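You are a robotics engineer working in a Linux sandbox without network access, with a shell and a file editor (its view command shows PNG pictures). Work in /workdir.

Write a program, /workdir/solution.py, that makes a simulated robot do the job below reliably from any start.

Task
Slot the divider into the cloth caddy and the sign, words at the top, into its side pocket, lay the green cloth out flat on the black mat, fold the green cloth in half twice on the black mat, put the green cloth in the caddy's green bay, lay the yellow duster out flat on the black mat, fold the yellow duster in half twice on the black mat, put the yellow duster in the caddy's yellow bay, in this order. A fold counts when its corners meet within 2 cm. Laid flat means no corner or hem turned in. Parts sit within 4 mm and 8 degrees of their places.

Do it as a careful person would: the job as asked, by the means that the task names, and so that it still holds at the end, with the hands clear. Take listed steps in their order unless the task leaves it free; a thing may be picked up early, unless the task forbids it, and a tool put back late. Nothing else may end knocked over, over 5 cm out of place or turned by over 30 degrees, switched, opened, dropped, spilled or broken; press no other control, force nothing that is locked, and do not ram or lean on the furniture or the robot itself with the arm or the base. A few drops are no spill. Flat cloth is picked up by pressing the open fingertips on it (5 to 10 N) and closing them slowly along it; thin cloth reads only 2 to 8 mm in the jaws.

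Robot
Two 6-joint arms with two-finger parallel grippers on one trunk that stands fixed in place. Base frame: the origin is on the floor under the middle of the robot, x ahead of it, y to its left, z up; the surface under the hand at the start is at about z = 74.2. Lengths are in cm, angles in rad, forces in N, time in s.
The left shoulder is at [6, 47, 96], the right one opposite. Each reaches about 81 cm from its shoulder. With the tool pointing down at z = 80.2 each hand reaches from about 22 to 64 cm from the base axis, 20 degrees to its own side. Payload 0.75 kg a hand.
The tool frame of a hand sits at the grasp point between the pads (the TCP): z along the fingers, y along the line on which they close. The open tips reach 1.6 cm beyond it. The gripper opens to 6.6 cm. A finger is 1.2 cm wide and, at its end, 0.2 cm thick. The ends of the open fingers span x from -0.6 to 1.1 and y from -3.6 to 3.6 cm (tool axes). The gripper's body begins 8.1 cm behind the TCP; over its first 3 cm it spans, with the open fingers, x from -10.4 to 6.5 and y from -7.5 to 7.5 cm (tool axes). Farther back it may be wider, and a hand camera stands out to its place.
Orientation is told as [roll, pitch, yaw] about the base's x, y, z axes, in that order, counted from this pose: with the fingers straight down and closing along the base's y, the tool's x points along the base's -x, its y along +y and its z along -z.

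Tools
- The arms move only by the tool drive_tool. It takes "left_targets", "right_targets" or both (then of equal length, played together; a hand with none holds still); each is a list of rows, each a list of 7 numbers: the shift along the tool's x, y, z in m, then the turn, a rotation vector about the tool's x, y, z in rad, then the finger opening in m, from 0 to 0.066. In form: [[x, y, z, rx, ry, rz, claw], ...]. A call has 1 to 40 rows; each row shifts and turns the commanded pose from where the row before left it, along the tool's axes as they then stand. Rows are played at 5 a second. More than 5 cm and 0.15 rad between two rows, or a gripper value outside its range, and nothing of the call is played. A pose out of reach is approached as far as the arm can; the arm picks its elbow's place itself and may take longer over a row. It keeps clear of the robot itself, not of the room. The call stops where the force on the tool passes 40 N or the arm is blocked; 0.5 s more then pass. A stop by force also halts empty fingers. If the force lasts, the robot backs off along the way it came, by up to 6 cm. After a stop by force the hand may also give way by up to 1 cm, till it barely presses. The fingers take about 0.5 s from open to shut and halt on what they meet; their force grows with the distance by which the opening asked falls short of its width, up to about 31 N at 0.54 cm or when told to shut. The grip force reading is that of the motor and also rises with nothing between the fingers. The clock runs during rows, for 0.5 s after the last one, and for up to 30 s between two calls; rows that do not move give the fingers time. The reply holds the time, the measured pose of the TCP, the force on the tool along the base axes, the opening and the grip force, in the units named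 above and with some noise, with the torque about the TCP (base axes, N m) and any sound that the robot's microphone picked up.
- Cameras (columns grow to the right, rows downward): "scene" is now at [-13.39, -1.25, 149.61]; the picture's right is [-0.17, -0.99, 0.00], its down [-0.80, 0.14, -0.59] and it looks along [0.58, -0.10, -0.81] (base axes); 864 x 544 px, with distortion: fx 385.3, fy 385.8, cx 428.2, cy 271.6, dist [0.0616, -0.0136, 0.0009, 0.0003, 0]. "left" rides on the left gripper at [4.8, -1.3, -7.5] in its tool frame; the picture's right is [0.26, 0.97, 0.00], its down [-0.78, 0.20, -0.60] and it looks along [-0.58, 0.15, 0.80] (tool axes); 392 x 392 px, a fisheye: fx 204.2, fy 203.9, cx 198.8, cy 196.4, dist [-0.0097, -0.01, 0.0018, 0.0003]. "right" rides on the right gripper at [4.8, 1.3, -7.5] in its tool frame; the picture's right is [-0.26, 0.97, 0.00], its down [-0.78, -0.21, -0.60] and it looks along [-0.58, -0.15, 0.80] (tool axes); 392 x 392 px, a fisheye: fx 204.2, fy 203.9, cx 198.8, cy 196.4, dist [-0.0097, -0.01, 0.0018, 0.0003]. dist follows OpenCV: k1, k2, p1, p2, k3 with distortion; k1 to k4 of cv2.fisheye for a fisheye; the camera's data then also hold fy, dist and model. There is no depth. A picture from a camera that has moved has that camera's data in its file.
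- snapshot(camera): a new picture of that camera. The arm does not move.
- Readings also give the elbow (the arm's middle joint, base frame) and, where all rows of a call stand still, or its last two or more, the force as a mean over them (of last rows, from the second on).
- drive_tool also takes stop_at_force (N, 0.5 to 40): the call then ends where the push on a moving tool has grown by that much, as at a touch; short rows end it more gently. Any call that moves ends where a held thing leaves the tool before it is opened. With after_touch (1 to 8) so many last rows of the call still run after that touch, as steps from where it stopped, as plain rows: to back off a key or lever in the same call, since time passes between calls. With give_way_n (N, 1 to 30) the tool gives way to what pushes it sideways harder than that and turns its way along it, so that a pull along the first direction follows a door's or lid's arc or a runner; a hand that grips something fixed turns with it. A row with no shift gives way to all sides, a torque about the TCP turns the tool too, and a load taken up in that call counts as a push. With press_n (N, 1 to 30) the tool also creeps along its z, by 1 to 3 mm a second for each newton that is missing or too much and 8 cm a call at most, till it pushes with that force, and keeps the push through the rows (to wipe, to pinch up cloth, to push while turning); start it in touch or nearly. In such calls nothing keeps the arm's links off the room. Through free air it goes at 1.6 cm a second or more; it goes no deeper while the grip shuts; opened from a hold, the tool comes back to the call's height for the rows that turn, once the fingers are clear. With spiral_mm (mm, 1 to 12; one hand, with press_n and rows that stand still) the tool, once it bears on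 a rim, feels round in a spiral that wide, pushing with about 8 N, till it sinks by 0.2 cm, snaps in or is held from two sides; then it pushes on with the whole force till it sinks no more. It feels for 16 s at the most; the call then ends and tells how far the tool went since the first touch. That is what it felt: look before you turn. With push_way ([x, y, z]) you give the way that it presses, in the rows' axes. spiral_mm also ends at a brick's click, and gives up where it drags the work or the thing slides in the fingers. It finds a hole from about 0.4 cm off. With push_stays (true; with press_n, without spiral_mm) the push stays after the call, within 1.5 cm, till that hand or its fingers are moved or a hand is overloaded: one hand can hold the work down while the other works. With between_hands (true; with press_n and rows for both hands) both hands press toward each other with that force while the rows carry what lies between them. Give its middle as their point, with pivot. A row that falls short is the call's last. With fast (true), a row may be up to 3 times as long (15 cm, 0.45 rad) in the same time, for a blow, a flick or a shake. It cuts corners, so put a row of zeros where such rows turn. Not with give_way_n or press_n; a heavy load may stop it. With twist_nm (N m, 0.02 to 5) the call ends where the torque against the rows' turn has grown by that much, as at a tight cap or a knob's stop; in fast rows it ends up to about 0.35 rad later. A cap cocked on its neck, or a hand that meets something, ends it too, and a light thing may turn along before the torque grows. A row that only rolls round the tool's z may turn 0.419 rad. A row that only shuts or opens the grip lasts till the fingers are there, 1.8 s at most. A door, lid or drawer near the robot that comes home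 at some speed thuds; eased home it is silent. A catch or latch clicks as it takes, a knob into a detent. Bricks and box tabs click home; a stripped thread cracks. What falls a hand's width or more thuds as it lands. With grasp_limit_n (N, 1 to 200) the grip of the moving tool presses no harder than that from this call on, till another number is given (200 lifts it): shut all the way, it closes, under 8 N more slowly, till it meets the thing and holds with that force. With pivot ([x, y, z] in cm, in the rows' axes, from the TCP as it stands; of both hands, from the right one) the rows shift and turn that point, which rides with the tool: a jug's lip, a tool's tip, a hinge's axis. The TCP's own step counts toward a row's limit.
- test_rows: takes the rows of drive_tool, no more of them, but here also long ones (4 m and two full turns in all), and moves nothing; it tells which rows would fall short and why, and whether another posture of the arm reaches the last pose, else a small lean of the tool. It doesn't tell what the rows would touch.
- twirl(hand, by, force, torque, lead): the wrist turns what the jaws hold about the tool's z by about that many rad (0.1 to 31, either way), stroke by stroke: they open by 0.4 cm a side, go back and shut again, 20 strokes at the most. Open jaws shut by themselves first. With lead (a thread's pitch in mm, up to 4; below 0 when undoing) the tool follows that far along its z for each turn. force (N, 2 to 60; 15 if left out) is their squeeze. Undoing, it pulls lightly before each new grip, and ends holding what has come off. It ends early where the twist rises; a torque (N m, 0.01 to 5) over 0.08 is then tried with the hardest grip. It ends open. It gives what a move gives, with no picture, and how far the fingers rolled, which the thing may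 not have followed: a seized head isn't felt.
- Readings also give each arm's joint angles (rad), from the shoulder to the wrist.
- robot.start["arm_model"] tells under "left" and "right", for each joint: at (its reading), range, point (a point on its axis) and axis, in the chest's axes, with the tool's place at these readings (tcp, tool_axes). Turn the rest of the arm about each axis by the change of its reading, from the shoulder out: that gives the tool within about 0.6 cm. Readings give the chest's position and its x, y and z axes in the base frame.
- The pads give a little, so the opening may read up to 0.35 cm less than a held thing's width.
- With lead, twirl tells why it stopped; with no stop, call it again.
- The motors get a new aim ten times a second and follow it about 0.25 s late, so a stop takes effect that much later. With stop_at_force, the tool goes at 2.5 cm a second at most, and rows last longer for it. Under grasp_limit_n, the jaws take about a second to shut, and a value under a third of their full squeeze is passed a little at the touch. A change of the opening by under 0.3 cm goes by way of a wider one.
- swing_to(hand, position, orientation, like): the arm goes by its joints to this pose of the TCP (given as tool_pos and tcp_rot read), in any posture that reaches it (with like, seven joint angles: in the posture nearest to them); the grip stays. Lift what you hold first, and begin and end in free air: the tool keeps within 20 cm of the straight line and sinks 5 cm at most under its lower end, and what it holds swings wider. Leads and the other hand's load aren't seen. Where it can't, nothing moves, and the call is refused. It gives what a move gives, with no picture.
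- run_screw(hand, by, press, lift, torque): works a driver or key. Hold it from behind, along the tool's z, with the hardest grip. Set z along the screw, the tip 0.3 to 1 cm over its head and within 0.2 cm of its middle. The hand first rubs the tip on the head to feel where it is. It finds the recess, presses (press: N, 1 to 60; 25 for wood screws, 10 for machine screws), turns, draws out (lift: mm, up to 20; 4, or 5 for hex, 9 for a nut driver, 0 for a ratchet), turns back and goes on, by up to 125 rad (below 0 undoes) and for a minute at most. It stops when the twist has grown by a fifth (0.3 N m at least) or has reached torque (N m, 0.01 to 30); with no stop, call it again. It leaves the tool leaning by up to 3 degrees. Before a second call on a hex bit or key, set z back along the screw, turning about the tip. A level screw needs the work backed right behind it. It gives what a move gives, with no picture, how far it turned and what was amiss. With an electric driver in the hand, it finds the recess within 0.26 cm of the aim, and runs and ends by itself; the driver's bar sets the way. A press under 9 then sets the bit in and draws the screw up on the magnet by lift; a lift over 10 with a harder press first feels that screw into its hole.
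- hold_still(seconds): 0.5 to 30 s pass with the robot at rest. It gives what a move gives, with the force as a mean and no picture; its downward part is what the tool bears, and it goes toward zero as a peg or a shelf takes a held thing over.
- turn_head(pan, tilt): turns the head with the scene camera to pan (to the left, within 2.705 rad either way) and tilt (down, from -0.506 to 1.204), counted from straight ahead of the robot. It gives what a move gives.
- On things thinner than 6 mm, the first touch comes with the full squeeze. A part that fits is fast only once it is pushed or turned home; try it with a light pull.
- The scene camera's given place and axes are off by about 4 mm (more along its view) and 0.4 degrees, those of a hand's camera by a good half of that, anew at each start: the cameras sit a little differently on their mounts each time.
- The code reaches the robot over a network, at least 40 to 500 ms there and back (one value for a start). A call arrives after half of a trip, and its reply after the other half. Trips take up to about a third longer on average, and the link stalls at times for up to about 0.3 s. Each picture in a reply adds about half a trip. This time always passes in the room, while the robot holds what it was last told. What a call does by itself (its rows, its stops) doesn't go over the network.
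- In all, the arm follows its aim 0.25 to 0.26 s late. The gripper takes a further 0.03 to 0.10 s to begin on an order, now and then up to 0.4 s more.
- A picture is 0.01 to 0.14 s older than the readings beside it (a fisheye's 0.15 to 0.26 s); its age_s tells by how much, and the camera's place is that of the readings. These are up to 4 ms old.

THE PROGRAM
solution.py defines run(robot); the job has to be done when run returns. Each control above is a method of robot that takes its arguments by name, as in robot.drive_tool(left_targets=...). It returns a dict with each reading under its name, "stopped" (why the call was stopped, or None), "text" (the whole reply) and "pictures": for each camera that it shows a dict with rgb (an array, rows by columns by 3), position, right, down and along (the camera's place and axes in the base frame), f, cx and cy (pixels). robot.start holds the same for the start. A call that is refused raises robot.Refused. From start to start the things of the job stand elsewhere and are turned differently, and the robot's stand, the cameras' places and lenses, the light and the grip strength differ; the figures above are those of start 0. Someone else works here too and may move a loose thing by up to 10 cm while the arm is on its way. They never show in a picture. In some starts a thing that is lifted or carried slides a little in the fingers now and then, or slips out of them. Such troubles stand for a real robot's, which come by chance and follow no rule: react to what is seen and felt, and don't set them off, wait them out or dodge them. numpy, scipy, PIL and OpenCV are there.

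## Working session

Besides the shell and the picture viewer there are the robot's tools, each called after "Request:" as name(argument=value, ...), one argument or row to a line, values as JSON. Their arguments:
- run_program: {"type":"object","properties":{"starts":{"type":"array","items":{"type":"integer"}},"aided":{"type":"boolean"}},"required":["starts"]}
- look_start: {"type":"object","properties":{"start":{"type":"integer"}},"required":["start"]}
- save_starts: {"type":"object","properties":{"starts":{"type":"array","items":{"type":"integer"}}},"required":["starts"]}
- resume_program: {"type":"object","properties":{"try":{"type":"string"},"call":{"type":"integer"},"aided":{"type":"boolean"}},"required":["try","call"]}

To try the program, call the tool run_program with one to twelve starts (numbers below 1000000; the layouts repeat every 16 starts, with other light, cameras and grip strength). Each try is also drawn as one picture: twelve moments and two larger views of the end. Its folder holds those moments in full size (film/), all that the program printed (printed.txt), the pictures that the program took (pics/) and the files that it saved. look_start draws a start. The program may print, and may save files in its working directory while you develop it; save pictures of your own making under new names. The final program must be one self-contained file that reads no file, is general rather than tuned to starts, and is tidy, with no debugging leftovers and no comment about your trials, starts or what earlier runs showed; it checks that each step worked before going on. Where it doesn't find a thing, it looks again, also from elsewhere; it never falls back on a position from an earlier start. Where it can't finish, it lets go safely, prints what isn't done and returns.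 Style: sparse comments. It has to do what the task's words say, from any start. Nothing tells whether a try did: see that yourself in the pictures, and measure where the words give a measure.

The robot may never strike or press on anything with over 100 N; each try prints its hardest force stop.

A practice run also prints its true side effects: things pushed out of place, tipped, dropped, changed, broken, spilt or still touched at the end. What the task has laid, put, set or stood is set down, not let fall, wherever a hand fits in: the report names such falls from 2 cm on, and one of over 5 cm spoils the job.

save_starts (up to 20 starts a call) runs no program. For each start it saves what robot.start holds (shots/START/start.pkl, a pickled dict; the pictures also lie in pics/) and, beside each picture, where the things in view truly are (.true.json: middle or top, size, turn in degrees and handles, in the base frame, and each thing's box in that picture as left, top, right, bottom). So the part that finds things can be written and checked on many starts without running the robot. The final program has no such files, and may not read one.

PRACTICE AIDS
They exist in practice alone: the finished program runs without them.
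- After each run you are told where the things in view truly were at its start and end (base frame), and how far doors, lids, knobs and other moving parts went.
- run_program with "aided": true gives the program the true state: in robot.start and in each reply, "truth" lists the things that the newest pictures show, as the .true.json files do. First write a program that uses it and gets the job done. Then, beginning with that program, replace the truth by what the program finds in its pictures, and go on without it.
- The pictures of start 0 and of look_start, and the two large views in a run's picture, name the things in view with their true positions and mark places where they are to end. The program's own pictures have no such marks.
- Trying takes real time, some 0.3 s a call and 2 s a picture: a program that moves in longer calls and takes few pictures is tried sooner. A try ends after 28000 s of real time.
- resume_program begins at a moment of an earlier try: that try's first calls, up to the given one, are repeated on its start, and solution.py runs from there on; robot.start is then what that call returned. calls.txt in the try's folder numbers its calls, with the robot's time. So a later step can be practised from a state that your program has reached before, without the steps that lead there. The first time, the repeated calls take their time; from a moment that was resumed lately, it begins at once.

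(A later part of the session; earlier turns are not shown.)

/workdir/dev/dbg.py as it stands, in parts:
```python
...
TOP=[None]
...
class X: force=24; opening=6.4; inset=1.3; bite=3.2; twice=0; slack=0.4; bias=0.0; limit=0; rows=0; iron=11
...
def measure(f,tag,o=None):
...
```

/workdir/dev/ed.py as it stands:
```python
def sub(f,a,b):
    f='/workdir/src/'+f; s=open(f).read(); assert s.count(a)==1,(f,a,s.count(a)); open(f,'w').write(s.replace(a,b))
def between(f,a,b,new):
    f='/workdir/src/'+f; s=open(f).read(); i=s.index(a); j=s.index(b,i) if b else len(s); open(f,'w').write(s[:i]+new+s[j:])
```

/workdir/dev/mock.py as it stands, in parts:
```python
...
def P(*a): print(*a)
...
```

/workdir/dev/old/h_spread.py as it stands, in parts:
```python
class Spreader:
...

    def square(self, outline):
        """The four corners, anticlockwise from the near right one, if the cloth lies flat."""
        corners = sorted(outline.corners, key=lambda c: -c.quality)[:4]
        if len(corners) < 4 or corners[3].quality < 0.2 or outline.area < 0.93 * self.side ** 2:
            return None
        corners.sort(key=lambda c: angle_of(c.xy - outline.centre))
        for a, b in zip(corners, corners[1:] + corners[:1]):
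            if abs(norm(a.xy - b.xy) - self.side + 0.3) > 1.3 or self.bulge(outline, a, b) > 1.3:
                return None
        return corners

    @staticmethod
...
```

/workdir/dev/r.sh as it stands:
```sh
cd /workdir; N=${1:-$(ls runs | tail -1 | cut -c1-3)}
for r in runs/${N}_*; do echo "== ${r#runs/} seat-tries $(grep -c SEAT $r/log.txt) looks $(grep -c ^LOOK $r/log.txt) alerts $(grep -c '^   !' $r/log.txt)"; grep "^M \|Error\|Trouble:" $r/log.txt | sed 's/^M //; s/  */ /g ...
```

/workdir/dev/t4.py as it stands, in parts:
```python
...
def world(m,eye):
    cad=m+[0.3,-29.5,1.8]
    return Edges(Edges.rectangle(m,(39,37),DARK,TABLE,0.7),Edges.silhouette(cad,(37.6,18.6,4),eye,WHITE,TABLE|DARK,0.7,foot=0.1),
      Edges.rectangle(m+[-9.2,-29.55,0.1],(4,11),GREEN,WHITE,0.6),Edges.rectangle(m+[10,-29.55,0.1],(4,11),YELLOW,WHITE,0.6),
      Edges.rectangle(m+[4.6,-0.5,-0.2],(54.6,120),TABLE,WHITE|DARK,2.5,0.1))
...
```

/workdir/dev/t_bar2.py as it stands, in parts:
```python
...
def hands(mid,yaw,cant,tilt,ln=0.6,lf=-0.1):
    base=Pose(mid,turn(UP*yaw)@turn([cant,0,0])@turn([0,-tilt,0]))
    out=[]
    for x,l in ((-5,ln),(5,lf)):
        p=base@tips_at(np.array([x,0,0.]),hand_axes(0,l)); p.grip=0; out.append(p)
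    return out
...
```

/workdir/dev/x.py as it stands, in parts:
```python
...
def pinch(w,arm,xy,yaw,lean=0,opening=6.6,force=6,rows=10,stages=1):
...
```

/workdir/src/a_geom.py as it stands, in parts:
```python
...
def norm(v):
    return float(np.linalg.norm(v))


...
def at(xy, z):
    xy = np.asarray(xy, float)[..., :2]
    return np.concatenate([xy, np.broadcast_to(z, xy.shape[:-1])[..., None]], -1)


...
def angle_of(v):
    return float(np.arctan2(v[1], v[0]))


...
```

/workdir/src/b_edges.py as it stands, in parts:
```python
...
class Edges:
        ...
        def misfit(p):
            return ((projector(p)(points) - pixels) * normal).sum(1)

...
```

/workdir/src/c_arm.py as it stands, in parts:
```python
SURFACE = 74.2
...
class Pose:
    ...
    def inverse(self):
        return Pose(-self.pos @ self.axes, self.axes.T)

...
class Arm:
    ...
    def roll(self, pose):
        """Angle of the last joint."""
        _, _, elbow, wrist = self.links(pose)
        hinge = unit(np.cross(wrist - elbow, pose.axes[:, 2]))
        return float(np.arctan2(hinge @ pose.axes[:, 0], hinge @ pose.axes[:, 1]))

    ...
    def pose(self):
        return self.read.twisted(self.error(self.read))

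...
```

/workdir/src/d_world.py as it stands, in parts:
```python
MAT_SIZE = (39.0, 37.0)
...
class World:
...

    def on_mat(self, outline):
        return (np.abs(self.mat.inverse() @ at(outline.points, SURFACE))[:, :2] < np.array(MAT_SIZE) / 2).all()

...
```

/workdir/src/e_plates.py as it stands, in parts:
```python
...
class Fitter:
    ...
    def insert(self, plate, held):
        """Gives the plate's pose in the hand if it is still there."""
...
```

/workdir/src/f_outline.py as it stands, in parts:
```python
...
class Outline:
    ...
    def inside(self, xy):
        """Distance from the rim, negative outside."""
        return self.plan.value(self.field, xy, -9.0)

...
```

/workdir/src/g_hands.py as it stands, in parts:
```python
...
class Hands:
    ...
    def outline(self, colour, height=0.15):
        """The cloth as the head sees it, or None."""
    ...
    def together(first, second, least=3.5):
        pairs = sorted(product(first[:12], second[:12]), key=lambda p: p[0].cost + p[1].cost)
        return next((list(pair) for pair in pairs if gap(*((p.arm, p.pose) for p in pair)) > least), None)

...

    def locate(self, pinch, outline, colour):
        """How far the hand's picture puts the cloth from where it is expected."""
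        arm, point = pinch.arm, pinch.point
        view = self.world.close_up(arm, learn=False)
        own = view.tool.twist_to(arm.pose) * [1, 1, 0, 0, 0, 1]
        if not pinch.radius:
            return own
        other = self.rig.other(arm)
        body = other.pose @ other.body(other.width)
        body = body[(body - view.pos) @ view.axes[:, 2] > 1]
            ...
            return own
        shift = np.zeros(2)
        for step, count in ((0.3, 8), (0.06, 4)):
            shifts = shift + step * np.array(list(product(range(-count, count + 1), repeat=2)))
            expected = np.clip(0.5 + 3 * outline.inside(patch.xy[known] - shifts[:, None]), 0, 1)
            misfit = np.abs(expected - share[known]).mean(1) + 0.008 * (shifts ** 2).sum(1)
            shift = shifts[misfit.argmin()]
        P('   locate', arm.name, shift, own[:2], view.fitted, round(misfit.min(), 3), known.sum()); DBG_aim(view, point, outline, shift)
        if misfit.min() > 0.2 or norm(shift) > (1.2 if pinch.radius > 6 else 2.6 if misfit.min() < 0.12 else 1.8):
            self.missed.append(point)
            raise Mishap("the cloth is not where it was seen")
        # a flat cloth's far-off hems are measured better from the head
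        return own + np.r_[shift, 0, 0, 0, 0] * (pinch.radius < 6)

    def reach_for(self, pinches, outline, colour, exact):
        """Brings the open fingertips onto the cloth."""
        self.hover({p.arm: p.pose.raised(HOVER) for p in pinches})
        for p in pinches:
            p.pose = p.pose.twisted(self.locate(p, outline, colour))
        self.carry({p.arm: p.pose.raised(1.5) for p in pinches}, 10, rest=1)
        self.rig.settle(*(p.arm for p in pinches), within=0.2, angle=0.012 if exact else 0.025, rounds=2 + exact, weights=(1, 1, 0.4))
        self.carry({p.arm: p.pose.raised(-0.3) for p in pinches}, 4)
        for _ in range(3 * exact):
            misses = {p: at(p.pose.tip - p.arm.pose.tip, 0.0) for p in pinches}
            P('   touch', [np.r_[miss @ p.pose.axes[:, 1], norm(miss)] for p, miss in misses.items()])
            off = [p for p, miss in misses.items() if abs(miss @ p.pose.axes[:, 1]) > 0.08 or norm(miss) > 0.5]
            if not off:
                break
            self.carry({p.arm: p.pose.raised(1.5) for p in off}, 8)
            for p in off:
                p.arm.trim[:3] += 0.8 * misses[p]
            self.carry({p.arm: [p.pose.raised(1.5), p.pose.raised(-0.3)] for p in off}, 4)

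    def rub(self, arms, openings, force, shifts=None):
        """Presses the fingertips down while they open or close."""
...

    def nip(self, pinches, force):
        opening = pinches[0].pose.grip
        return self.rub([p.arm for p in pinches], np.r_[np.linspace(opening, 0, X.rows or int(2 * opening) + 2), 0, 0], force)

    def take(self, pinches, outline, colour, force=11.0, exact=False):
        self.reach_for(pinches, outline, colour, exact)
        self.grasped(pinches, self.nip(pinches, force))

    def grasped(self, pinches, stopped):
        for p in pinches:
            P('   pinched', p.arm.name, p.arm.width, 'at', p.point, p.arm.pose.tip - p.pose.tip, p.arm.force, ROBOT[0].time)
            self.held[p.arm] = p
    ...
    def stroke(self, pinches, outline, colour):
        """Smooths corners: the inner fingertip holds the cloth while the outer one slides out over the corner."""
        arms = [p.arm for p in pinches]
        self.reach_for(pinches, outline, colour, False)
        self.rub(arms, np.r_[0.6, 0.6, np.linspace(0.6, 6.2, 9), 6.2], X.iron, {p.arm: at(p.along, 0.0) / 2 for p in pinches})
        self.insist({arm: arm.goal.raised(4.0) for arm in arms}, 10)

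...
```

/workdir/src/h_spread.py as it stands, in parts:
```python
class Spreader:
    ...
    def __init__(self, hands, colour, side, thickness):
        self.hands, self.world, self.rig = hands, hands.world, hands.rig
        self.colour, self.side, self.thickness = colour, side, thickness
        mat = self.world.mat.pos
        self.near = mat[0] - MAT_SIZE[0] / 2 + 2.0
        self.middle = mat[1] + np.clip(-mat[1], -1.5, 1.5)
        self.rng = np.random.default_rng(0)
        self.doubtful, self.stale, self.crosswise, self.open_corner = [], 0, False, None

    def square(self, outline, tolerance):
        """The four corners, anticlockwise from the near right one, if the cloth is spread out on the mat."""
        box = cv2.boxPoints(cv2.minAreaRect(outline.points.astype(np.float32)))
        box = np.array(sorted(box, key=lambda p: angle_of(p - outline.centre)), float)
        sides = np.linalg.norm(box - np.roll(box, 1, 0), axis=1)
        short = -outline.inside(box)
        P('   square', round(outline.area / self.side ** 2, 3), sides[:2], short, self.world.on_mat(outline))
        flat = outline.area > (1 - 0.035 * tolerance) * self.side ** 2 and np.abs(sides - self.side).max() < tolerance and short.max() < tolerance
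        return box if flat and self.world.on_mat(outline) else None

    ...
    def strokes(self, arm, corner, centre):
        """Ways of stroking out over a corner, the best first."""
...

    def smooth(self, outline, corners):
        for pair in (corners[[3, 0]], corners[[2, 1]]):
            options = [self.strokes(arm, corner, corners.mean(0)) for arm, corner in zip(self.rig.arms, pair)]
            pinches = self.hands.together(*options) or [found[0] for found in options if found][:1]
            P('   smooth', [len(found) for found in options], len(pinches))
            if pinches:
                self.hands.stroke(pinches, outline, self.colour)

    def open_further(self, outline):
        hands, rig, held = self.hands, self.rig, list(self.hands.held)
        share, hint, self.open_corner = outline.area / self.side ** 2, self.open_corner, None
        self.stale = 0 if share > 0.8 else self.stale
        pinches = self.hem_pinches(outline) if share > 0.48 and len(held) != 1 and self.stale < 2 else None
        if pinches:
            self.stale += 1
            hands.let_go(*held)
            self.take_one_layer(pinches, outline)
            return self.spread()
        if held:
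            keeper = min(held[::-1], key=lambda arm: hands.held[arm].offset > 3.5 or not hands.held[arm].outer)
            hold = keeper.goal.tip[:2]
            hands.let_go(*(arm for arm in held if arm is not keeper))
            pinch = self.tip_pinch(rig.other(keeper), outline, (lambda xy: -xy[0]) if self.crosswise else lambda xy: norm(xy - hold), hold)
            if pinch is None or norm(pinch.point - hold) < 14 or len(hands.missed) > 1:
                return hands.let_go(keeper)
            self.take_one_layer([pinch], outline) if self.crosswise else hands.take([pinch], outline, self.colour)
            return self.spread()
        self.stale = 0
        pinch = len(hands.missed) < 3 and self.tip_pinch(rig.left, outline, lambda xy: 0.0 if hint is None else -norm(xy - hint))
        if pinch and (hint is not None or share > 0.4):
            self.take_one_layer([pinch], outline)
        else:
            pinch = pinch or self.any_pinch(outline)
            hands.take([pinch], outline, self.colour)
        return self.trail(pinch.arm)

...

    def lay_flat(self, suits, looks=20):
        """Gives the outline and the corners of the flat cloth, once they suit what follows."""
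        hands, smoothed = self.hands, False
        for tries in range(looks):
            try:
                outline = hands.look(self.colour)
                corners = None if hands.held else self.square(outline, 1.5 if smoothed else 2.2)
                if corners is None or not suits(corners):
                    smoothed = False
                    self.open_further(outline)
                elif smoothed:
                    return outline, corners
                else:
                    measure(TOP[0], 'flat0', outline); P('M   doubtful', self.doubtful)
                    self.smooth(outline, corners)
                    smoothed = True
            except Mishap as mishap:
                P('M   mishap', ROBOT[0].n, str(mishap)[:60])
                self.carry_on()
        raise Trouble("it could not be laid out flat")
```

```bash
cd /workdir; cat src/e_plates.py; cat dev/x*.py | head -0; ls runs | tail -30
```

```text
class Plate:
    """A rigid slab; its frame is centred, with x along its width, y through it and z up."""

    def __init__(self, name, size, colour, seat, mouth, holds, bite):
        self.name, self.size, self.colour = name, np.array(size), colour
        self.seat, self.mouth, self.holds, self.bite = seat, mouth, holds, bite
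        self.corners = np.array([[x, y, z] for x in (-1, 1) for y in (-1, 1) for z in (-1, 1)]) * self.size / 2
        self.pose = None

    def edges(self, pose, eye, step=0.4):
        return Edges.silhouette(np.zeros(3), self.size, pose.inverse() @ eye, self.colour, ANY ^ self.colour, step)

    def distance(self, points, pose=None):
        return box_distance(points, self.pose if pose is None else pose, self.size)

    def outline(self, view, pose):
        mask = np.zeros(view.classes.shape, np.uint8)
        pixels = view.project(pose @ self.edges(pose, view.pos, 0.6).points)
        cv2.fillConvexPoly(mask, cv2.convexHull(np.round(np.clip(pixels, -2000, 2000) * 8).astype(np.int32)), 1, shift=3)
        return mask > 0

    def refine(self, view, pose, freedom, spread, reaches):
        """Fits the outline with the pose free to move by the twists in freedom."""
        def placed(x):
            return pose.twisted(x @ freedom)

        x, fitted, _ = fit_edges(view, lambda x: self.edges(placed(x), view.pos),
                                 lambda x: lambda p: view.project(placed(x) @ p), np.zeros(len(spread)), spread, reaches)
        return placed(x), fitted

    def match(self, view, pose, mask, known):
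        drawn = self.outline(view, pose) & known
        return (drawn & mask).sum() / max((drawn | mask).sum(), 1)


def holding_at(pose, held):
    """Tool pose that puts a held thing at pose."""
    return (pose @ held.inverse()).opened(0.0)


ON_TABLE = np.eye(6)[[0, 1, 5]]
STANDING, ON_SIDE, LYING = np.eye(3), turn([0, np.pi / 2, 0]), turn([np.pi / 2, 0, 0])


class Fitter:
    """Puts the divider and the sign in their places."""

    def __init__(self, world):
        self.world, self.rig = world, world.rig
        self.divider = Plate("divider", (17.8, 1.2, 5.0), RED, level((0, 0), 2.7, np.pi / 2), 3.8, (-3.2, -4.2, -5.2), 0.7)
        self.sign = Plate("sign", (5.0, 1.2, 7.0), WHITE, level((0, -10.32), 3.7, 0.0), 2.8, (0.0, -0.8), 0.2)
        self.plates = (self.divider, self.sign)

    def find(self, plate, view):
        """The plate at rest on the table, or None."""
        world = self.world
        mask = view.classes == plate.colour
        if plate.colour == WHITE:
            tray = world.caddy @ Pose([0, -1, 1.8])
            mask &= ~Plate("caddy", np.add(TRAY_SIZE, (1.5, 3.5, 0.5)), WHITE, None, 0, (), 0).outline(view, tray)
            mask = morph(morph(mask, cv2.MORPH_OPEN, 1), cv2.MORPH_CLOSE, 2)
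        hiding = RED | GREEN | YELLOW if plate.colour == WHITE else WHITE | GREEN | YELLOW
        best = 0.55, None
        for blob in blobs(mask, 40):
            middle = view.on_plane(np.argwhere(blob)[:, ::-1].mean(0), SURFACE + 2.5)
            if world.plan.value(world.table, middle) < 0.5 or blob.sum() > 150 * (view.focal[0] / norm(middle - view.pos)) ** 2:
                continue
            if plate.colour == RED:
                blob = mask & (ndi.distance_transform_edt(~blob) < 7 * view.focal[0] / norm(middle - view.pos))
            known = blob | ((view.classes > 0) & ((view.classes & hiding) == 0))
            pixels = np.argwhere(blob)[:, ::-1]
            for rest in (STANDING, LYING, ON_SIDE)[:3 if plate is self.sign else 2]:
                z = SURFACE + np.abs(rest[2] @ plate.size) / 2
                spots = view.on_plane(pixels[::max(1, len(pixels) // 300)], z)
                centre = cv2.minAreaRect(spots[:, :2].astype(np.float32))[0]
                guesses = [Pose(at(centre, z), turn(UP * yaw) @ rest) for yaw in np.arange(0, np.pi, np.pi / 18)]
                if plate.pose is not None and abs(abs(plate.pose.axes[2] @ rest[2]) - 1) < 0.01:
                    guesses.append(plate.pose)
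                guesses.sort(key=lambda g: -plate.match(view, g, blob, known))
                for guess in guesses[:3]:
                    pose, _ = plate.refine(view, guess, ON_TABLE, [3, 3, 0.3], (12, 6, 3, 2))
                    score = plate.match(view, pose, blob, known) + 0.03 * (rest is STANDING)
                    if score > best[0]:
                        best = score, pose
        return best[1]

    def look(self):
        view = self.world.overview()
        self.world.track_caddy(view)
        for plate in self.plates:
            plate.pose = self.seated(plate, view) or self.find(plate, view)
        self.cloths = self.world.plan.classes(view, SURFACE + 1) & (GREEN | YELLOW) > 0
        self.cloths &= ~self.world.plan.fill(rectangle(self.world.caddy, TRAY_SIZE, 2))

    def seated(self, plate, view):
        """The plate's pose if it stands at or just above its seat."""
        seat = self.world.caddy @ plate.seat
        for rise in (0.0, 1.5, 3.0):
            pose, _ = plate.refine(view, seat.raised(rise), np.eye(6), [0.15, 0.15, 2, 0.1, 0.1, 0.02], (5, 3, 2))
            drawn = view.classes[plate.outline(view, pose)]
            drawn = drawn[drawn > 0]
            if len(drawn) > 40 and pose.pos[2] > seat.pos[2] - 0.6 and (drawn == TABLE).mean() < 0.12 and (
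                    drawn == plate.colour).mean() > (0.5 if plate is self.sign else 0.75):
                return pose
        return None

    def clearance(self, arm, pose, plate):
        points = pose @ arm.body(pose.grip)
        gaps = [other.distance(points) for other in self.plates if other is not plate and other.pose is not None]
        return min(gaps + [self.world.caddy_gap(points)])

    def grasps(self, arm, plate, pose):
        """Ways of taking a standing plate by its top edge, the best first."""
        found = []
        top = pose.pos[2] + np.abs(pose.axes[2] @ plate.size) / 2
        for yaw in angle_of(left_of(pose.axes[:, 1])) + np.array([0, np.pi]):
            outward = np.sign(left_of(heading(yaw)) @ heading(arm.bearing(pose.pos)))
            for hold, lean, cant in product(plate.holds, np.arange(0, 0.65, 0.1), (0, 0.1, 0.2, 0.3, 0.4)):
                axes = hand_axes(yaw, lean, cant * outward)
                grasp = Pose(at(pose.pos[:2] + hold * heading(yaw), top - plate.bite), axes, 3.6)
                if arm.reaches(grasp, slack=0.4) and arm.reaches(grasp.raised(5), slack=0.1):
                    gap = min(self.clearance(arm, grasp.raised(z), plate) for z in (0, 2, 4))
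                    if gap > 0.3 and (arm is self.rig.left or self.seat_for(plate, self.gripped(grasp, pose))):
                        cost = lean + 3 * cant + 0.15 * abs(hold) + 0.3 * abs(arm.roll(grasp)) + max(1.5 - gap, 0)
                        found.append((cost, grasp))
        return [grasp for _, grasp in sorted(found, key=lambda f: f[0])]

    @staticmethod
    def gripped(tool, pose):
        """The plate's pose in the hand once the pads have squared it up."""
        held = tool.inverse() @ pose
        square = turn(np.cross(held.axes[:, 1], [0, np.sign(held.axes[1, 1]), 0]))
        return Pose(square @ held.pos * [1, 0, 1], square @ held.axes)

    @staticmethod
    def faced(arm, held, pose, rise):
        """Pose, or pose with the other face to the front, if the hand can lower the plate there; else None."""
        options = []
        for half in (0, np.pi):
            turned = pose @ level((0, 0), 0.0, half)
            tool = turned @ held.inverse()
            if arm.reaches(tool, tool.raised(rise), slack=0.5):
                options.append((abs(arm.roll(tool)), turned))
        return min(options, key=lambda o: o[0])[1] if options else None

    def seat_for(self, plate, held):
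        return self.faced(self.rig.right, held, self.world.caddy @ plate.seat, plate.mouth + 3)

    def approach(self, arm, pose):
        here = arm.goal
        height = max(pose.pos[2], SURFACE + 14)
        path = [pose]
        if norm((here.pos - pose.pos)[:2]) > 4:
            over = pose.raised(height - pose.pos[2])
            while not arm.reaches(over) and norm(over.pos - pose.pos) < 20:
                over = over.shifted(unit(at(arm.shoulder - pose.pos, 0.0)))
            path = [here.raised(max(height - here.pos[2], 0))] * int(here.pos[2] < height - 1) + [over, pose]
        self.rig.move({arm: path})

    def pick(self, arm, plate):
        """Takes the plate and lifts it a little; gives its pose in the hand, or None."""
        rig = self.rig
        for _ in range(3):
            grasps = self.grasps(arm, plate, plate.pose)
            if not grasps:
                return None
            self.approach(arm, grasps[0].raised(5))
            rig.settle(arm)
            view = self.world.close_up(arm)
            expected, plate.pose = plate.pose, self.seated(plate, view) or self.find(plate, view)
            if plate.pose is None or abs(plate.pose.axes[2, 1]) > 0.5:
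                return None
            if norm(plate.pose.pos - expected.pos) < 1.0 and abs(plate.pose.axes[:, 1] @ expected.axes[:, 1]) > 0.99:
                break
        grasps = self.grasps(arm, plate, plate.pose)
        if not grasps:
            return None
        grasp = grasps[0].twisted(view.tool.twist_to(arm.pose))
        rig.move({arm: [grasp.raised(4), grasp]}, 8)
        rig.settle(arm, within=0.15)
        rig.grip({arm: 1.9})
        rig.grip({arm: 0.0}, 4, rest=2)
        if not self.holding(arm):
            rig.grip({arm: 3.6})
            rig.move({arm: arm.goal.raised(5)})
            return None
        held = self.gripped(arm.pose, plate.pose)
        rig.move({arm: arm.goal.raised(1.5)}, 6)
        return self.in_hand(arm, plate, held)[0]

    def holding(self, arm):
        return 0.6 < arm.width < 1.6

    def in_hand(self, arm, plate, held):
        """The plate's pose in the hand as the hand's camera shows it, and that picture."""
        if not self.holding(arm):
            return None, None
        view = self.world.close_up(arm, learn=False)
        if plate.colour == RED:
            view.classes = view.unmasked
        freedom = np.kron(np.eye(2), view.tool.axes.T)
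        pose = view.tool @ held
        freedom[3:, :3] = np.cross(view.tool.axes.T, pose.pos - view.tool.pos)
        fits = [plate.refine(view, pose, freedom, [1.5, 0.3, 1.5, 0.03, 0.3, 0.03], reaches)
                for reaches in ((6, 3, 2, 2), (24, 16, 8, 4, 2, 2))]
        pose = fits[int(fits[1][1] > fits[0][1] + 3)][0]
        return view.tool.inverse() @ pose, view

    def carry(self, arm, plate, held, target):
        """Lifts the plate over what is in its way and brings it above target."""
        here = arm.goal
        bottom = lambda tool: (tool @ held @ plate.corners)[:, 2].min()
        height = SURFACE + (8.2 if plate is self.divider else 6.5)
        up = here.raised(max(height - bottom(here), 0))
        while not arm.reaches(up) and norm(up.pos - here.pos) < 14:
            up = up.shifted(0.5 * unit(at(arm.shoulder - here.pos, 0.0)))
        return self.rig.move({arm: [up, target.raised(max(height - bottom(target), 0)), target]}, (10, 15, 8))

    def insert(self, plate, held):
        """Gives the plate's pose in the hand if it is still there."""
        rig, arm, world = self.rig, self.rig.right, self.world
        seat, depth = self.seat_for(plate, held), plate.mouth - TRAY_FLOOR
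        if seat is None:
            return held
        in_caddy, aside = world.caddy.inverse() @ seat, Pose([0, -5 * (plate is self.sign), depth + 2.2])
        self.carry(arm, plate, held, holding_at(world.caddy @ aside @ in_caddy, held))
        for attempt in range(4):
            before = world.caddy
            world.track_caddy(world.overview())
            if world.caddy is not before:
                P('   caddy moved',before.twist_to(world.caddy))
                rig.move({arm: holding_at(world.caddy @ aside @ in_caddy, held)}, 8)
            seat, (held, view) = world.caddy @ in_caddy, self.in_hand(arm, plate, held)
            if held is None or not arm.reaches(*(holding_at(seat.raised(z), held) for z in (0, depth + 1.6))):
                return held
            target = holding_at(seat, held).twisted(view.tool.twist_to(arm.pose))
            rig.move({arm: [target.raised(depth + 1.6), target.raised(depth + 0.7)]}, (6, 3))
            rig.settle(arm, within=0.08, angle=0.007, rounds=6, weights=(1, 1, 0.2))
            if not self.holding(arm):
                return None
            P('   miss',arm.pose.twist_to(target.raised(depth+.7))*[1,1,1,57,57,57],view.fitted)
            rig.move({arm: target.raised(depth - 1.2)}, 2.5, stop_at_force=7)
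            P('   down',arm.pose.twist_to(target)*[1,1,1,57,57,57],depth,bool(rig.reply['stopped']),arm.force)
            if attempt > 1 and arm.pose.pos[2] - target.pos[2] > depth - 0.7:
                rig.press({arm: [arm.aim] * 4}, 5, spiral_mm=3)
            if attempt < 2 or 0.15 < arm.pose.pos[2] - target.pos[2] < depth - 0.7:
                rig.press({arm: [arm.aim] * 14}, 7)
                P('   press',arm.pose.twist_to(target)*[1,1,1,57,57,57],arm.force)
            held, view = self.in_hand(arm, plate, held)
            if held is None:
                return None
            P('   SEAT',(view.tool @ held).twist_to(seat)*[1,1,1,57,57,57],view.fitted)
            if self.misplaced(plate, view.tool @ held, seat) < 0.8:
                rig.grip({arm: 2.4}, 4)
                rig.move({arm: arm.goal.raised(7)}, 10)
                return None
            rise = target.pos[2] + depth + 2.2 - arm.goal.pos[2]
            rig.move({arm: [arm.goal.raised(rise), holding_at(world.caddy @ aside @ in_caddy, held)]}, 6)
        return self.in_hand(arm, plate, held)[0]

    @staticmethod
    def misplaced(plate, pose, seat):
        """How far the worst corner of the plate stands above its place."""
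        return (pose @ plate.corners)[:, 2].max() - (seat @ plate.corners)[:, 2].max()

    def stand_on_mat(self, arm, plate, held):
        """Stands the plate where the right hand can take it."""
        rig, world = self.rig, self.world
        free, places = world.plan.distance(self.cloths), []
        for x, y, yaw in product(np.arange(-13, 8, 2.5), np.arange(-9, 10, 3.0), np.radians([70, 90, 110])):
            place = self.faced(arm, held, world.mat @ level((x, y), plate.size[2] / 2, yaw), 6)
            if place is not None:
                line = place @ np.outer(np.linspace(-0.5, 0.5, 9), [plate.size[0], 0, 0])
                gaps = [p.distance(line) for p in self.plates if p is not plate and p.pose is not None]
                gap = min(gaps + [world.plan.value(free, line).min(),
                                  2 * self.clearance(arm, holding_at(place, held).opened(3.6), plate)])
                if gap > 2:
                    places.append((norm(place.pos - rig.right.shoulder) + 2 * max(6 - gap, 0), place))
        places = [place for _, place in sorted(places, key=lambda p: p[0])]
        place = next((p for p in places if self.grasps(rig.right, plate, p)), places[0] if places else plate.pose)
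        self.carry(arm, plate, held, holding_at(place.raised(2), held))
        held = self.in_hand(arm, plate, held)[0]
        if held is not None:
            self.set_down(arm, holding_at(place, held))

    def set_down(self, arm, tool):
        rig = self.rig
        rig.move({arm: tool.raised(1.2)}, 6)
        rig.settle(arm)
        rig.move({arm: tool.raised(-0.7)}, 2.5, stop_at_force=6)
        rig.grip({arm: 3.2}, 3)
        rig.move({arm: arm.goal.raised(5)}, 8)

    def place(self, plate):
        rig = self.rig
        for _ in range(6):
            self.look()
            P(plate.name, None if plate.pose is None else (plate.pose.pos, np.degrees(plate.pose.yaw), plate.pose.axes[2]))
            if plate.pose is None:
                continue
            seat = self.world.caddy @ plate.seat
            if norm(plate.pose.pos - seat.pos) < 0.5 and self.misplaced(plate, plate.pose, seat) < 0.8:
                self.world.fitted.append(plate)
                return
            arm = rig.right if self.grasps(rig.right, plate, plate.pose) else rig.left
            held = self.pick(arm, plate)
            if held is not None and arm is rig.right:
                held = self.insert(plate, held)
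            if held is not None:
                self.stand_on_mat(arm, plate, held)
            rig.park()
        raise Trouble(f"the {plate.name} is not in its place")
034_start58
034_start59
034_start60
034_start61
035_start60
036_start62
036_start63
036_start64
036_start65
036_start66
036_start67
036_start68
036_start69
036_start70
036_start71
036_start72
036_start73
037_start62
038_start62
039_start68
040_start68
041_start68
042_start68
043_start68
044_start68
045_start68
046_start68
047_start68
048_start68
049_start60
```

View /workdir/v/a.png

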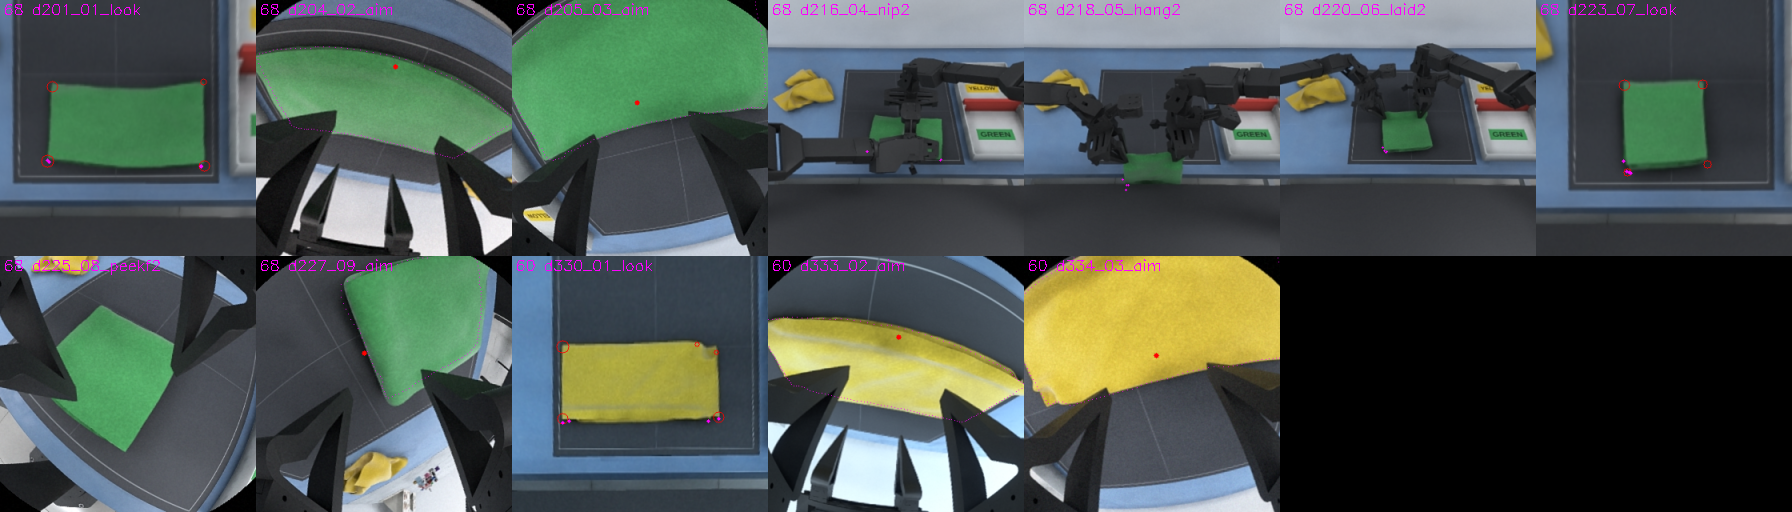

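```bash
cd /workdir; bash dev/r.sh 036 | cut -c1-190 | head -90; grep -h '^LOOK' runs/036_start68/log.txt | cut -c1-70
```

```text
== 036_start62 seat-tries 2 looks 11 alerts 0
g flat0 124 t190 open 1.00 sides [27. 26.6 27.7 27.6] z [0.4 0.3 0.3 0.3] box [28.2 28.8] at [-3.9 1.]
 doubtful []
g flat0 158 t249 open 0.98 sides [26.5 27. 27.9 27.3] z [0.6 0.3 0.3 0.3] box [28.2 28.2] at [-4.9 1.6]
 doubtful []
g flat0 194 t309 open 0.99 sides [27.5 27.6 26.9 27.3] z [0.5 0.3 0.3 0.3] box [28.2 28.6] at [-1.6 1.9]
 doubtful []
g flat 212 t339 open 1.00 sides [27.5 27.4 26.8 27.4] z [0.5 0.3 0.3 0.3] box [28.4 28.7] at [-4.4 2.2]
g f1 229 t367 WORST 1.2 [-0.4 -0.8 0.4] [1. -0.5 0.5] box [14.9 28.5] at [-16.5 -1.6]
 nip2 14 3 [0.56, 0.87] left [0.59, 0.07] None
g f2 247 t399 XY 14.7 3d 14.7 [8.1 12.3 0.4] [-0.3 0.3 0.8] [6.7 12.2 0.9] box [19.2 19.5] at [-20.3 5.5]
g stow 269 t434 XY 13.0 3d 14.0 [5.2 -0.7 0.2] [-7. 3.7 5.6] [-6.6 3.2 6.7] box None at [0.9 8.9]
== 036_start63 seat-tries 2 looks 9 alerts 0
 mishap 108 the cloth is not where it was seen
 mishap 135 the cloth slipped
y flat0 160 t270 open 0.97 sides [25.6 26.6 26.7 26.7] z [0.2 0.1 0.6 1.3] box [27.8 27.9] at [-4.9 -1.6]
 doubtful []
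 mishap 185 the cloth slipped
<run_path>.Trouble: it could not be laid out flat
== 036_start64 seat-tries 2 looks 10 alerts 0
g flat0 138 t271 open 0.99 sides [27.1 27. 27.5 27.8] z [0.3 0.3 0.7 1.2] box [28.2 28.5] at [-4.7 1.8]
 doubtful []
g flat0 174 t341 open 0.99 sides [26.9 27.7 27.1 27.3] z [0.3 0.3 0.8 0.9] box [28.2 28.2] at [-1.1 2.7]
 doubtful []
g flat 191 t375 open 0.99 sides [27.2 27.7 27.3 26.6] z [0.3 0.3 1.1 0.7] box [28.4 28.5] at [-3.7 3.1]
g f1 210 t410 WORST 0.8 [-0.5 -0.4 0.5] [-0.3 -0.1 0.5] box [15.2 28.3] at [-15.8 -1.4]
 nip2 24 6 [0.65, 0.73] left [0.59, 0.07] None
g f2 230 t453 XY 8.3 3d 8.3 [5.9 5.4 0.2] [-0.1 -0.3 0.5] [5.2 3.8 0.6] box [16.6 18.1] at [-19. 10.4]
g stow 252 t494 XY 12.1 3d 12.1 [9.1 -7.5 0.7] [-0.7 -0.4 1.4] [3.8 -5.5 2.2] box None at [-0.1 10.9]
== 036_start65 seat-tries 3 looks 9 alerts 0
y flat0 134 t239 open 0.96 sides [27. 25.8 25.5 26.3] z [0.9 0.1 0.1 0.1] box [27.3 28.1] at [-4.9 1.3]
 doubtful []
y flat0 169 t306 open 0.97 sides [27. 25.7 25.6 26.7] z [1. 0.1 0.1 0.1] box [27.7 27.7] at [-5. 2.2]
 doubtful []
y flat0 204 t375 open 0.96 sides [27.3 26.2 25.7 26.1] z [0.8 0.1 0.1 0.1] box [27.6 27.9] at [-4.4 3.4]
 doubtful []
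<run_path>.Trouble: it could not be laid out flat
== 036_start66 seat-tries 0 looks 0 alerts 1
<run_path>.Trouble: the divider is not in its place
== 036_start67 seat-tries 4 looks 9 alerts 1
 mishap 135 the cloth slipped
y flat0 188 t326 open 0.95 sides [25.8 25.3 26.8 24.4] z [1.4 0.4 0.4 2.5] box [27.7 27.8] at [-5.9 -2.2]
 doubtful []
<run_path>.Trouble: it could not be laid out flat
== 036_start68 seat-tries 2 looks 9 alerts 0
g flat0 128 t203 open 1.00 sides [27.7 27.2 27.5 27.9] z [0.4 0.4 0.7 0.6] box [28.4 28.4] at [-4.5 1.5]
 doubtful []
g flat0 166 t268 open 1.00 sides [27.4 27.7 27.5 27.1] z [0.3 0.4 0.8 1.1] box [28.3 28.9] at [-3. 1.1]
 doubtful []
g flat 184 t298 open 1.00 sides [27.4 27.5 27.4 26.5] z [0.3 0.4 0.8 0.9] box [28.3 28.8] at [-5.2 1.3]
g f1 200 t326 WORST 0.8 [-0.3 -0.3 0.7] [-0.2 -0.1 0.6] box [15.2 28.1] at [-16. -1.6]
 nip2 14 3 [0.85, 0.85] left [0.59, 0.07] None
g f2 220 t362 XY 8.9 3d 8.9 [6.3 5.4 0.2] [-0.3 -0.6 0.3] [5.7 6. 0.5] box [16.3 19.9] at [-18.5 8.3]
MISHAP 231 the cloth slipped
== 036_start69 seat-tries 2 looks 9 alerts 1
 mishap 126 the cloth slipped
y flat0 133 t243 open 0.97 sides [27.4 25.3 26.8 27.] z [0.1 0.1 0.1 0.6] box [27.5 27.9] at [-3.3 2.4]
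 doubtful [array([58. , 6.01]), array([58. , -15.82])]
 mishap 156 the cloth slipped
 mishap 170 the cloth slipped
<run_path>.Trouble: it could not be laid out flat
== 036_start70 seat-tries 4 looks 9 alerts 3
 mishap 171 the cloth slipped
g flat0 209 t417 open 1.00 sides [26.4 26.9 27.5 27.9] z [0.9 0.3 0.4 0.3] box [28. 28.2] at [-3.2 1.9]
 doubtful []
 mishap 240 the cloth slipped
<run_path>.Trouble: it could not be laid out flat
== 036_start71 seat-tries 3 looks 9 alerts 0
 mishap 108 the cloth slipped
 mishap 118 the cloth slipped
y flat0 168 t280 open 0.98 sides [27.4 26.8 26.8 27.2] z [0.7 1.1 0.1 0.4] box [27.8 28.] at [-3.4 1.4]
 doubtful []
y flat0 204 t344 open 1.00 sides [27.4 27.2 27.1 27.2] z [0.4 1.3 0.1 0.4] box [27.9 28.2] at [-5.3 1.5]
 doubtful []
 mishap 230 the cloth slipped
<run_path>.Trouble: it could not be laid out flat
== 036_start72 seat-tries 6 looks 9 alerts 4
 mishap 142 the cloth slipped
g flat0 181 t310 open 1.00 sides [27. 26.7 27.9 27.9] z [0.5 0.3 0.3 0.5] box [28.1 28.2] at [-4. 0.8]
 doubtful []
 mishap 206 the cloth slipped
g flat0 231 t413 open 1.00 sides [27.3 27.5 27.6 27.5] z [0.9 0.3 0.3 0.3] box [28.2 28.7] at [-3.6 1.5]
 doubtful []
<run_path>.Trouble: it could not be laid out flat
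== 036_start73 seat-tries 7 looks 9 alerts 3
 mishap 199 the cloth slipped
<run_path>.Trouble: it could not be laid out flat
LOOK 84 t 114.5 wall 85 held [] area 0.23 (0.2, [[44.0, 34.7, 75.1], [
LOOK 93 t 134.3 wall 118 held ['left'] area 0.6 (0.63, [[37.7, -2.6, 7
LOOK 109 t 161.7 wall 174 held ['left', 'right'] area 0.57 (0.53, [[51
LOOK 128 t 203.2 wall 233 held [] area 1.02 (1.0, [[29.5, -18.8, 74.6]
LOOK 146 t 232.5 wall 262 held [] area 1.01 (1.0, [[26.7, -18.1, 74.3]
LOOK 166 t 268.1 wall 305 held [] area 1.01 (1.0, [[31.5, -19.9, 74.5]
LOOK 184 t 298.7 wall 336 held [] area 1.01 (1.0, [[29.1, -19.2, 74.5]
LOOK 200 t 326.8 wall 394 held [] area 0.51 (0.51, [[31.1, -21.9, 75.1
LOOK 220 t 362.8 wall 458 held [] area 0.32 (0.32, [[32.0, 5.1, 74.8],
```

```bash
cd /workdir; cat dev/ed.py; cp -r src dev/old/src_0110; python - <<'E'
import sys; sys.path.insert(0,'dev')
from ed import *
g='src/g_hands.py'
sub(g,'''    def locate(self, pinch, outline, colour):
        """How far the hand's picture puts the cloth from where it is expected."""''','''    def locate(self, pinch, outline, colour, follow):
        """How far the hand is to move by its own picture; unless it is to follow the cloth, that is only checked."""''')
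sub(g,'''        if misfit.min() > 0.2 or norm(shift) > (1.2 if pinch.radius > 6 else 2.6 if misfit.min() < 0.12 else 1.8):''','''        if misfit.min() > 0.25 - 0.05 * follow or norm(shift) > (2.6 if follow and misfit.min() < 0.12 else 1.8):''')
sub(g,'''        # a flat cloth's far-off hems are measured better from the head
        return own + np.r_[shift, 0, 0, 0, 0] * (pinch.radius < 6)''','''        return own + np.r_[shift, 0, 0, 0, 0] * follow''')
sub(g,'self.locate(p, outline, colour))','self.locate(p, outline, colour, not exact))')
between(g,'    def nip(self, pinches, force):','    def take(self','''    def nip(self, pinches, force):
        """Closes the fingertips along the cloth, going on if it springs free on the way."""
        arms, opening = [p.arm for p in pinches], pinches[0].pose.grip
        for _ in range(3):
            stopped = self.rub(arms, np.r_[np.linspace(opening, 0, int(2 * opening) + 2), 0, 0], force)
            opening = min(arm.width for arm in arms)
            if "left the tool" not in (stopped or "") or opening < 0.1:
                break
        return stopped

''')
h='src/h_spread.py'
between(h,'    def square(self, outline, tolerance):','    @staticmethod','''    def square(self, outline):
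        """The corners of the spread cloth, anticlockwise from the near right one, and by how much each falls short."""
        box = cv2.boxPoints(cv2.minAreaRect(outline.points.astype(np.float32)))
        box = np.array(sorted(box, key=lambda p: angle_of(p - outline.centre)), float)
        sides = np.linalg.norm(box - np.roll(box, 1, 0), axis=1)
        short = -outline.inside(box)
        P('   square', round(outline.area / self.side ** 2, 3), sides[:2], short, self.world.on_mat(outline))
        spread = outline.area > 0.92 * self.side ** 2 and np.abs(sides - self.side).max() < 1.8 and short.max() < 3
        return (box, short) if spread and self.world.on_mat(outline, 0.5) else (None, None)

''')
between(h,'    def smooth(self, outline, corners):','    def open_further','''    def smooth(self, outline, corners, short):
        for pair in ((3, 0), (2, 1)):
            options = [self.strokes(arm, corners[k], corners.mean(0)) for arm, k in zip(self.rig.arms, pair) if short[k] > X.short]
            pinches = len(options) > 1 and self.hands.together(*options) or [found[0] for found in options if found][:1]
            P('   smooth', [len(found) for found in options], len(pinches))
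            if pinches:
                self.hands.stroke(pinches, outline, self.colour)

''')
s=open(h).read(); s=s[:s.index('    def lay_flat(')]+'''    def work_on(self, outline):
        """Takes the next step towards a flat cloth; gives its corners once it is."""
        corners, short = (None, None) if self.hands.held else self.square(outline)
        if corners is not None:
            measure(TOP[0], 'flat%d' % self.smoothed, outline); P('M   short', short)
            if short.max() > X.short and self.smoothed < X.smooth:
                self.smoothed += 1
                return self.smooth(outline, corners, short)
            if short.max() < X.accept:
                return corners
        self.open_further(outline)
        return None
'''
open(h,'w').write(s)
sub(h,'''        share, hint, self.open_corner = outline.area / self.side ** 2, self.open_corner, None
''','''        share, hint, self.open_corner, self.smoothed = outline.area / self.side ** 2, self.open_corner, None, 0
''')
sub(h,'''self.doubtful, self.stale, self.crosswise, self.open_corner = [], 0, False, None''','''self.doubtful, self.stale, self.smoothed, self.crosswise, self.open_corner = [], 0, 0, False, None''')
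sub('src/d_world.py','''    def on_mat(self, outline):
        return (np.abs(self.mat.inverse() @ at(outline.points, SURFACE))[:, :2] < np.array(MAT_SIZE) / 2).all()''','''    def on_mat(self, outline, margin=0.0):
        return (np.abs(self.mat.inverse() @ at(outline.points, SURFACE))[:, :2] < np.array(MAT_SIZE) / 2 + margin).all()''')
E
sed -n 1,5p src/i_fold.py; cat dev/t_m.py dev/mock.py
```

```text
def sub(f,a,b):
    f='/workdir/src/'+f; s=open(f).read(); assert s.count(a)==1,(f,a,s.count(a)); open(f,'w').write(s.replace(a,b))
def between(f,a,b,new):
    f='/workdir/src/'+f; s=open(f).read(); i=s.index(a); j=s.index(b,i) if b else len(s); open(f,'w').write(s[:i]+new+s[j:])


class Folder:
    """Folds by pinching along the middle: the halves hang together and are drawn down onto the mat."""

exec(open('/workdir/dev/mock.py').read())
for run in ('025_start34','025_start48','025_start40'):
  for colour in (GREEN,YELLOW):
    w=load(run); h=H[0]=Hands(w); sp=Spreader(h,colour,28.0,0.3); f=Folder(sp); my=w.mat.pos[1]
    print(run,colour,w.mat.pos)
    _s=Hands.span; Hands.span=lambda s:min(_s(s),25)
    for far in (0,1):
        o=shape(w,(44.3,sp.middle),(28,28),0.03); sp.doubtful=[c.xy for c in o.corners if (c.xy[0]>44)!=far]
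        h.stand_by(); sp.open_further(o); print('t',FR.time)
    Hands.span=_s
    h.stand_by(); sp.smooth(o,sp.square(o,2)); print('smooth',FR.time)
    h.stand_by(); f.fold_once(o,sp.square(o,2)); print('f1',FR.time)
    h.stand_by(); f.fold_again(shape(w,(38,my+(1.5 if my>1 else -1.5)),(14.6,28),0.04*(colour==GREEN)-0.02)); print('f2',FR.time)
    h.stand_by(); f.stow(shape(w,(38,2 if my>1 else -4),(15,14.5))); print('stow',FR.time); w.rig.park()
    if colour==GREEN: continue
    o=shape(w,(38,30),(12,16)); h.stand_by(); sp.open_further(o); print('trail',FR.time); h.stand_by()
    h.recover()
    o=shape(w,w.bay(YELLOW).pos,(12,13)); h.stand_by(); sp.open_further(o); print('tray',FR.time); h.stand_by()
exec(open('/workdir/dev/util.py').read())
src=''.join(open(f).read() for f in sorted(glob.glob('/workdir/src/[a-y]_*.py')))
os.makedirs('/tmp/mock',exist_ok=True); os.chdir('/tmp/mock')
exec(src+open('/workdir/dev/dbg.py').read())
def P(*a): print(*a)
class FR: n=0; time=0; truth={}
ROBOT[0]=FR
for k in ('DBG_look','DBG_note','DBG_shot','DBG_aim','DBG_hand','measure'): globals()[k]=lambda *a,**k:None
def load(run):
    f=sorted(glob.glob(f'/workdir/runs/{run}/ck*.pkl'))[0]
    sp,n,tr=_Un(open(f,'rb')).load(); w=sp.world
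    w.edge=w.plan.xy[w.table & (np.abs(w.plan.xy[..., 1]) < 15), 0].min(); w.gaze=(0,.9)
    fit=Fitter(w); w.fitted=list(fit.plates); return w
def fake_play(self,paths,**k):
    h=H[0]; worst={}
    n=max(len(p) for p in paths.values())
    for i in range(n):
        for a,p in paths.items():
            a.aim=a.sent=a.read=p[min(i,len(p)-1)]; a.width=max(a.aim.grip,0.4)
            worst[a.name+' slack']=min(worst.get(a.name+' slack',99),a.slack(a.aim)); worst[a.name+' room']=min(worst.get(a.name+' room',99),h.room(a,a.goal.opened(a.aim.grip)))
            worst[a.name+' z']=min(worst.get(a.name+' z',99),(a.goal@a.body(a.aim.grip))[:,2].min()-SURFACE+1)
        worst['gap']=min(worst.get('gap',99),gap(*((a,a.goal.opened(a.aim.grip)) for a in self.arms))-1.5)
    bad={k:round(v,1) for k,v in worst.items() if v<0.3}
    if bad: print('   BAD',n,bad,[a.goal.tip for a in paths],[s.function for s in __import__('inspect').stack()[2:5]])
    FR.time+=n*.2+.5
Rig.play=fake_play
Hands.locate=lambda *a:np.zeros(6)
H=[None]
def shape(w,c,size,yaw=0,z=0.15):
    return Outline(w.plan,w.plan.fill(rectangle(level(c,0,yaw),size)),SURFACE+z)Traceback (most recent call last):
  File "<stdin>", line 4, in <module>
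  File "/workdir/dev/ed.py", line 2, in sub
    f='/workdir/src/'+f; s=open(f).read(); assert s.count(a)==1,(f,a,s.count(a)); open(f,'w').write(s.replace(a,b))
                           ~~~~^^^
FileNotFoundError: [Errno 2] No such file or directory: '/workdir/src/src/g_hands.py'
```

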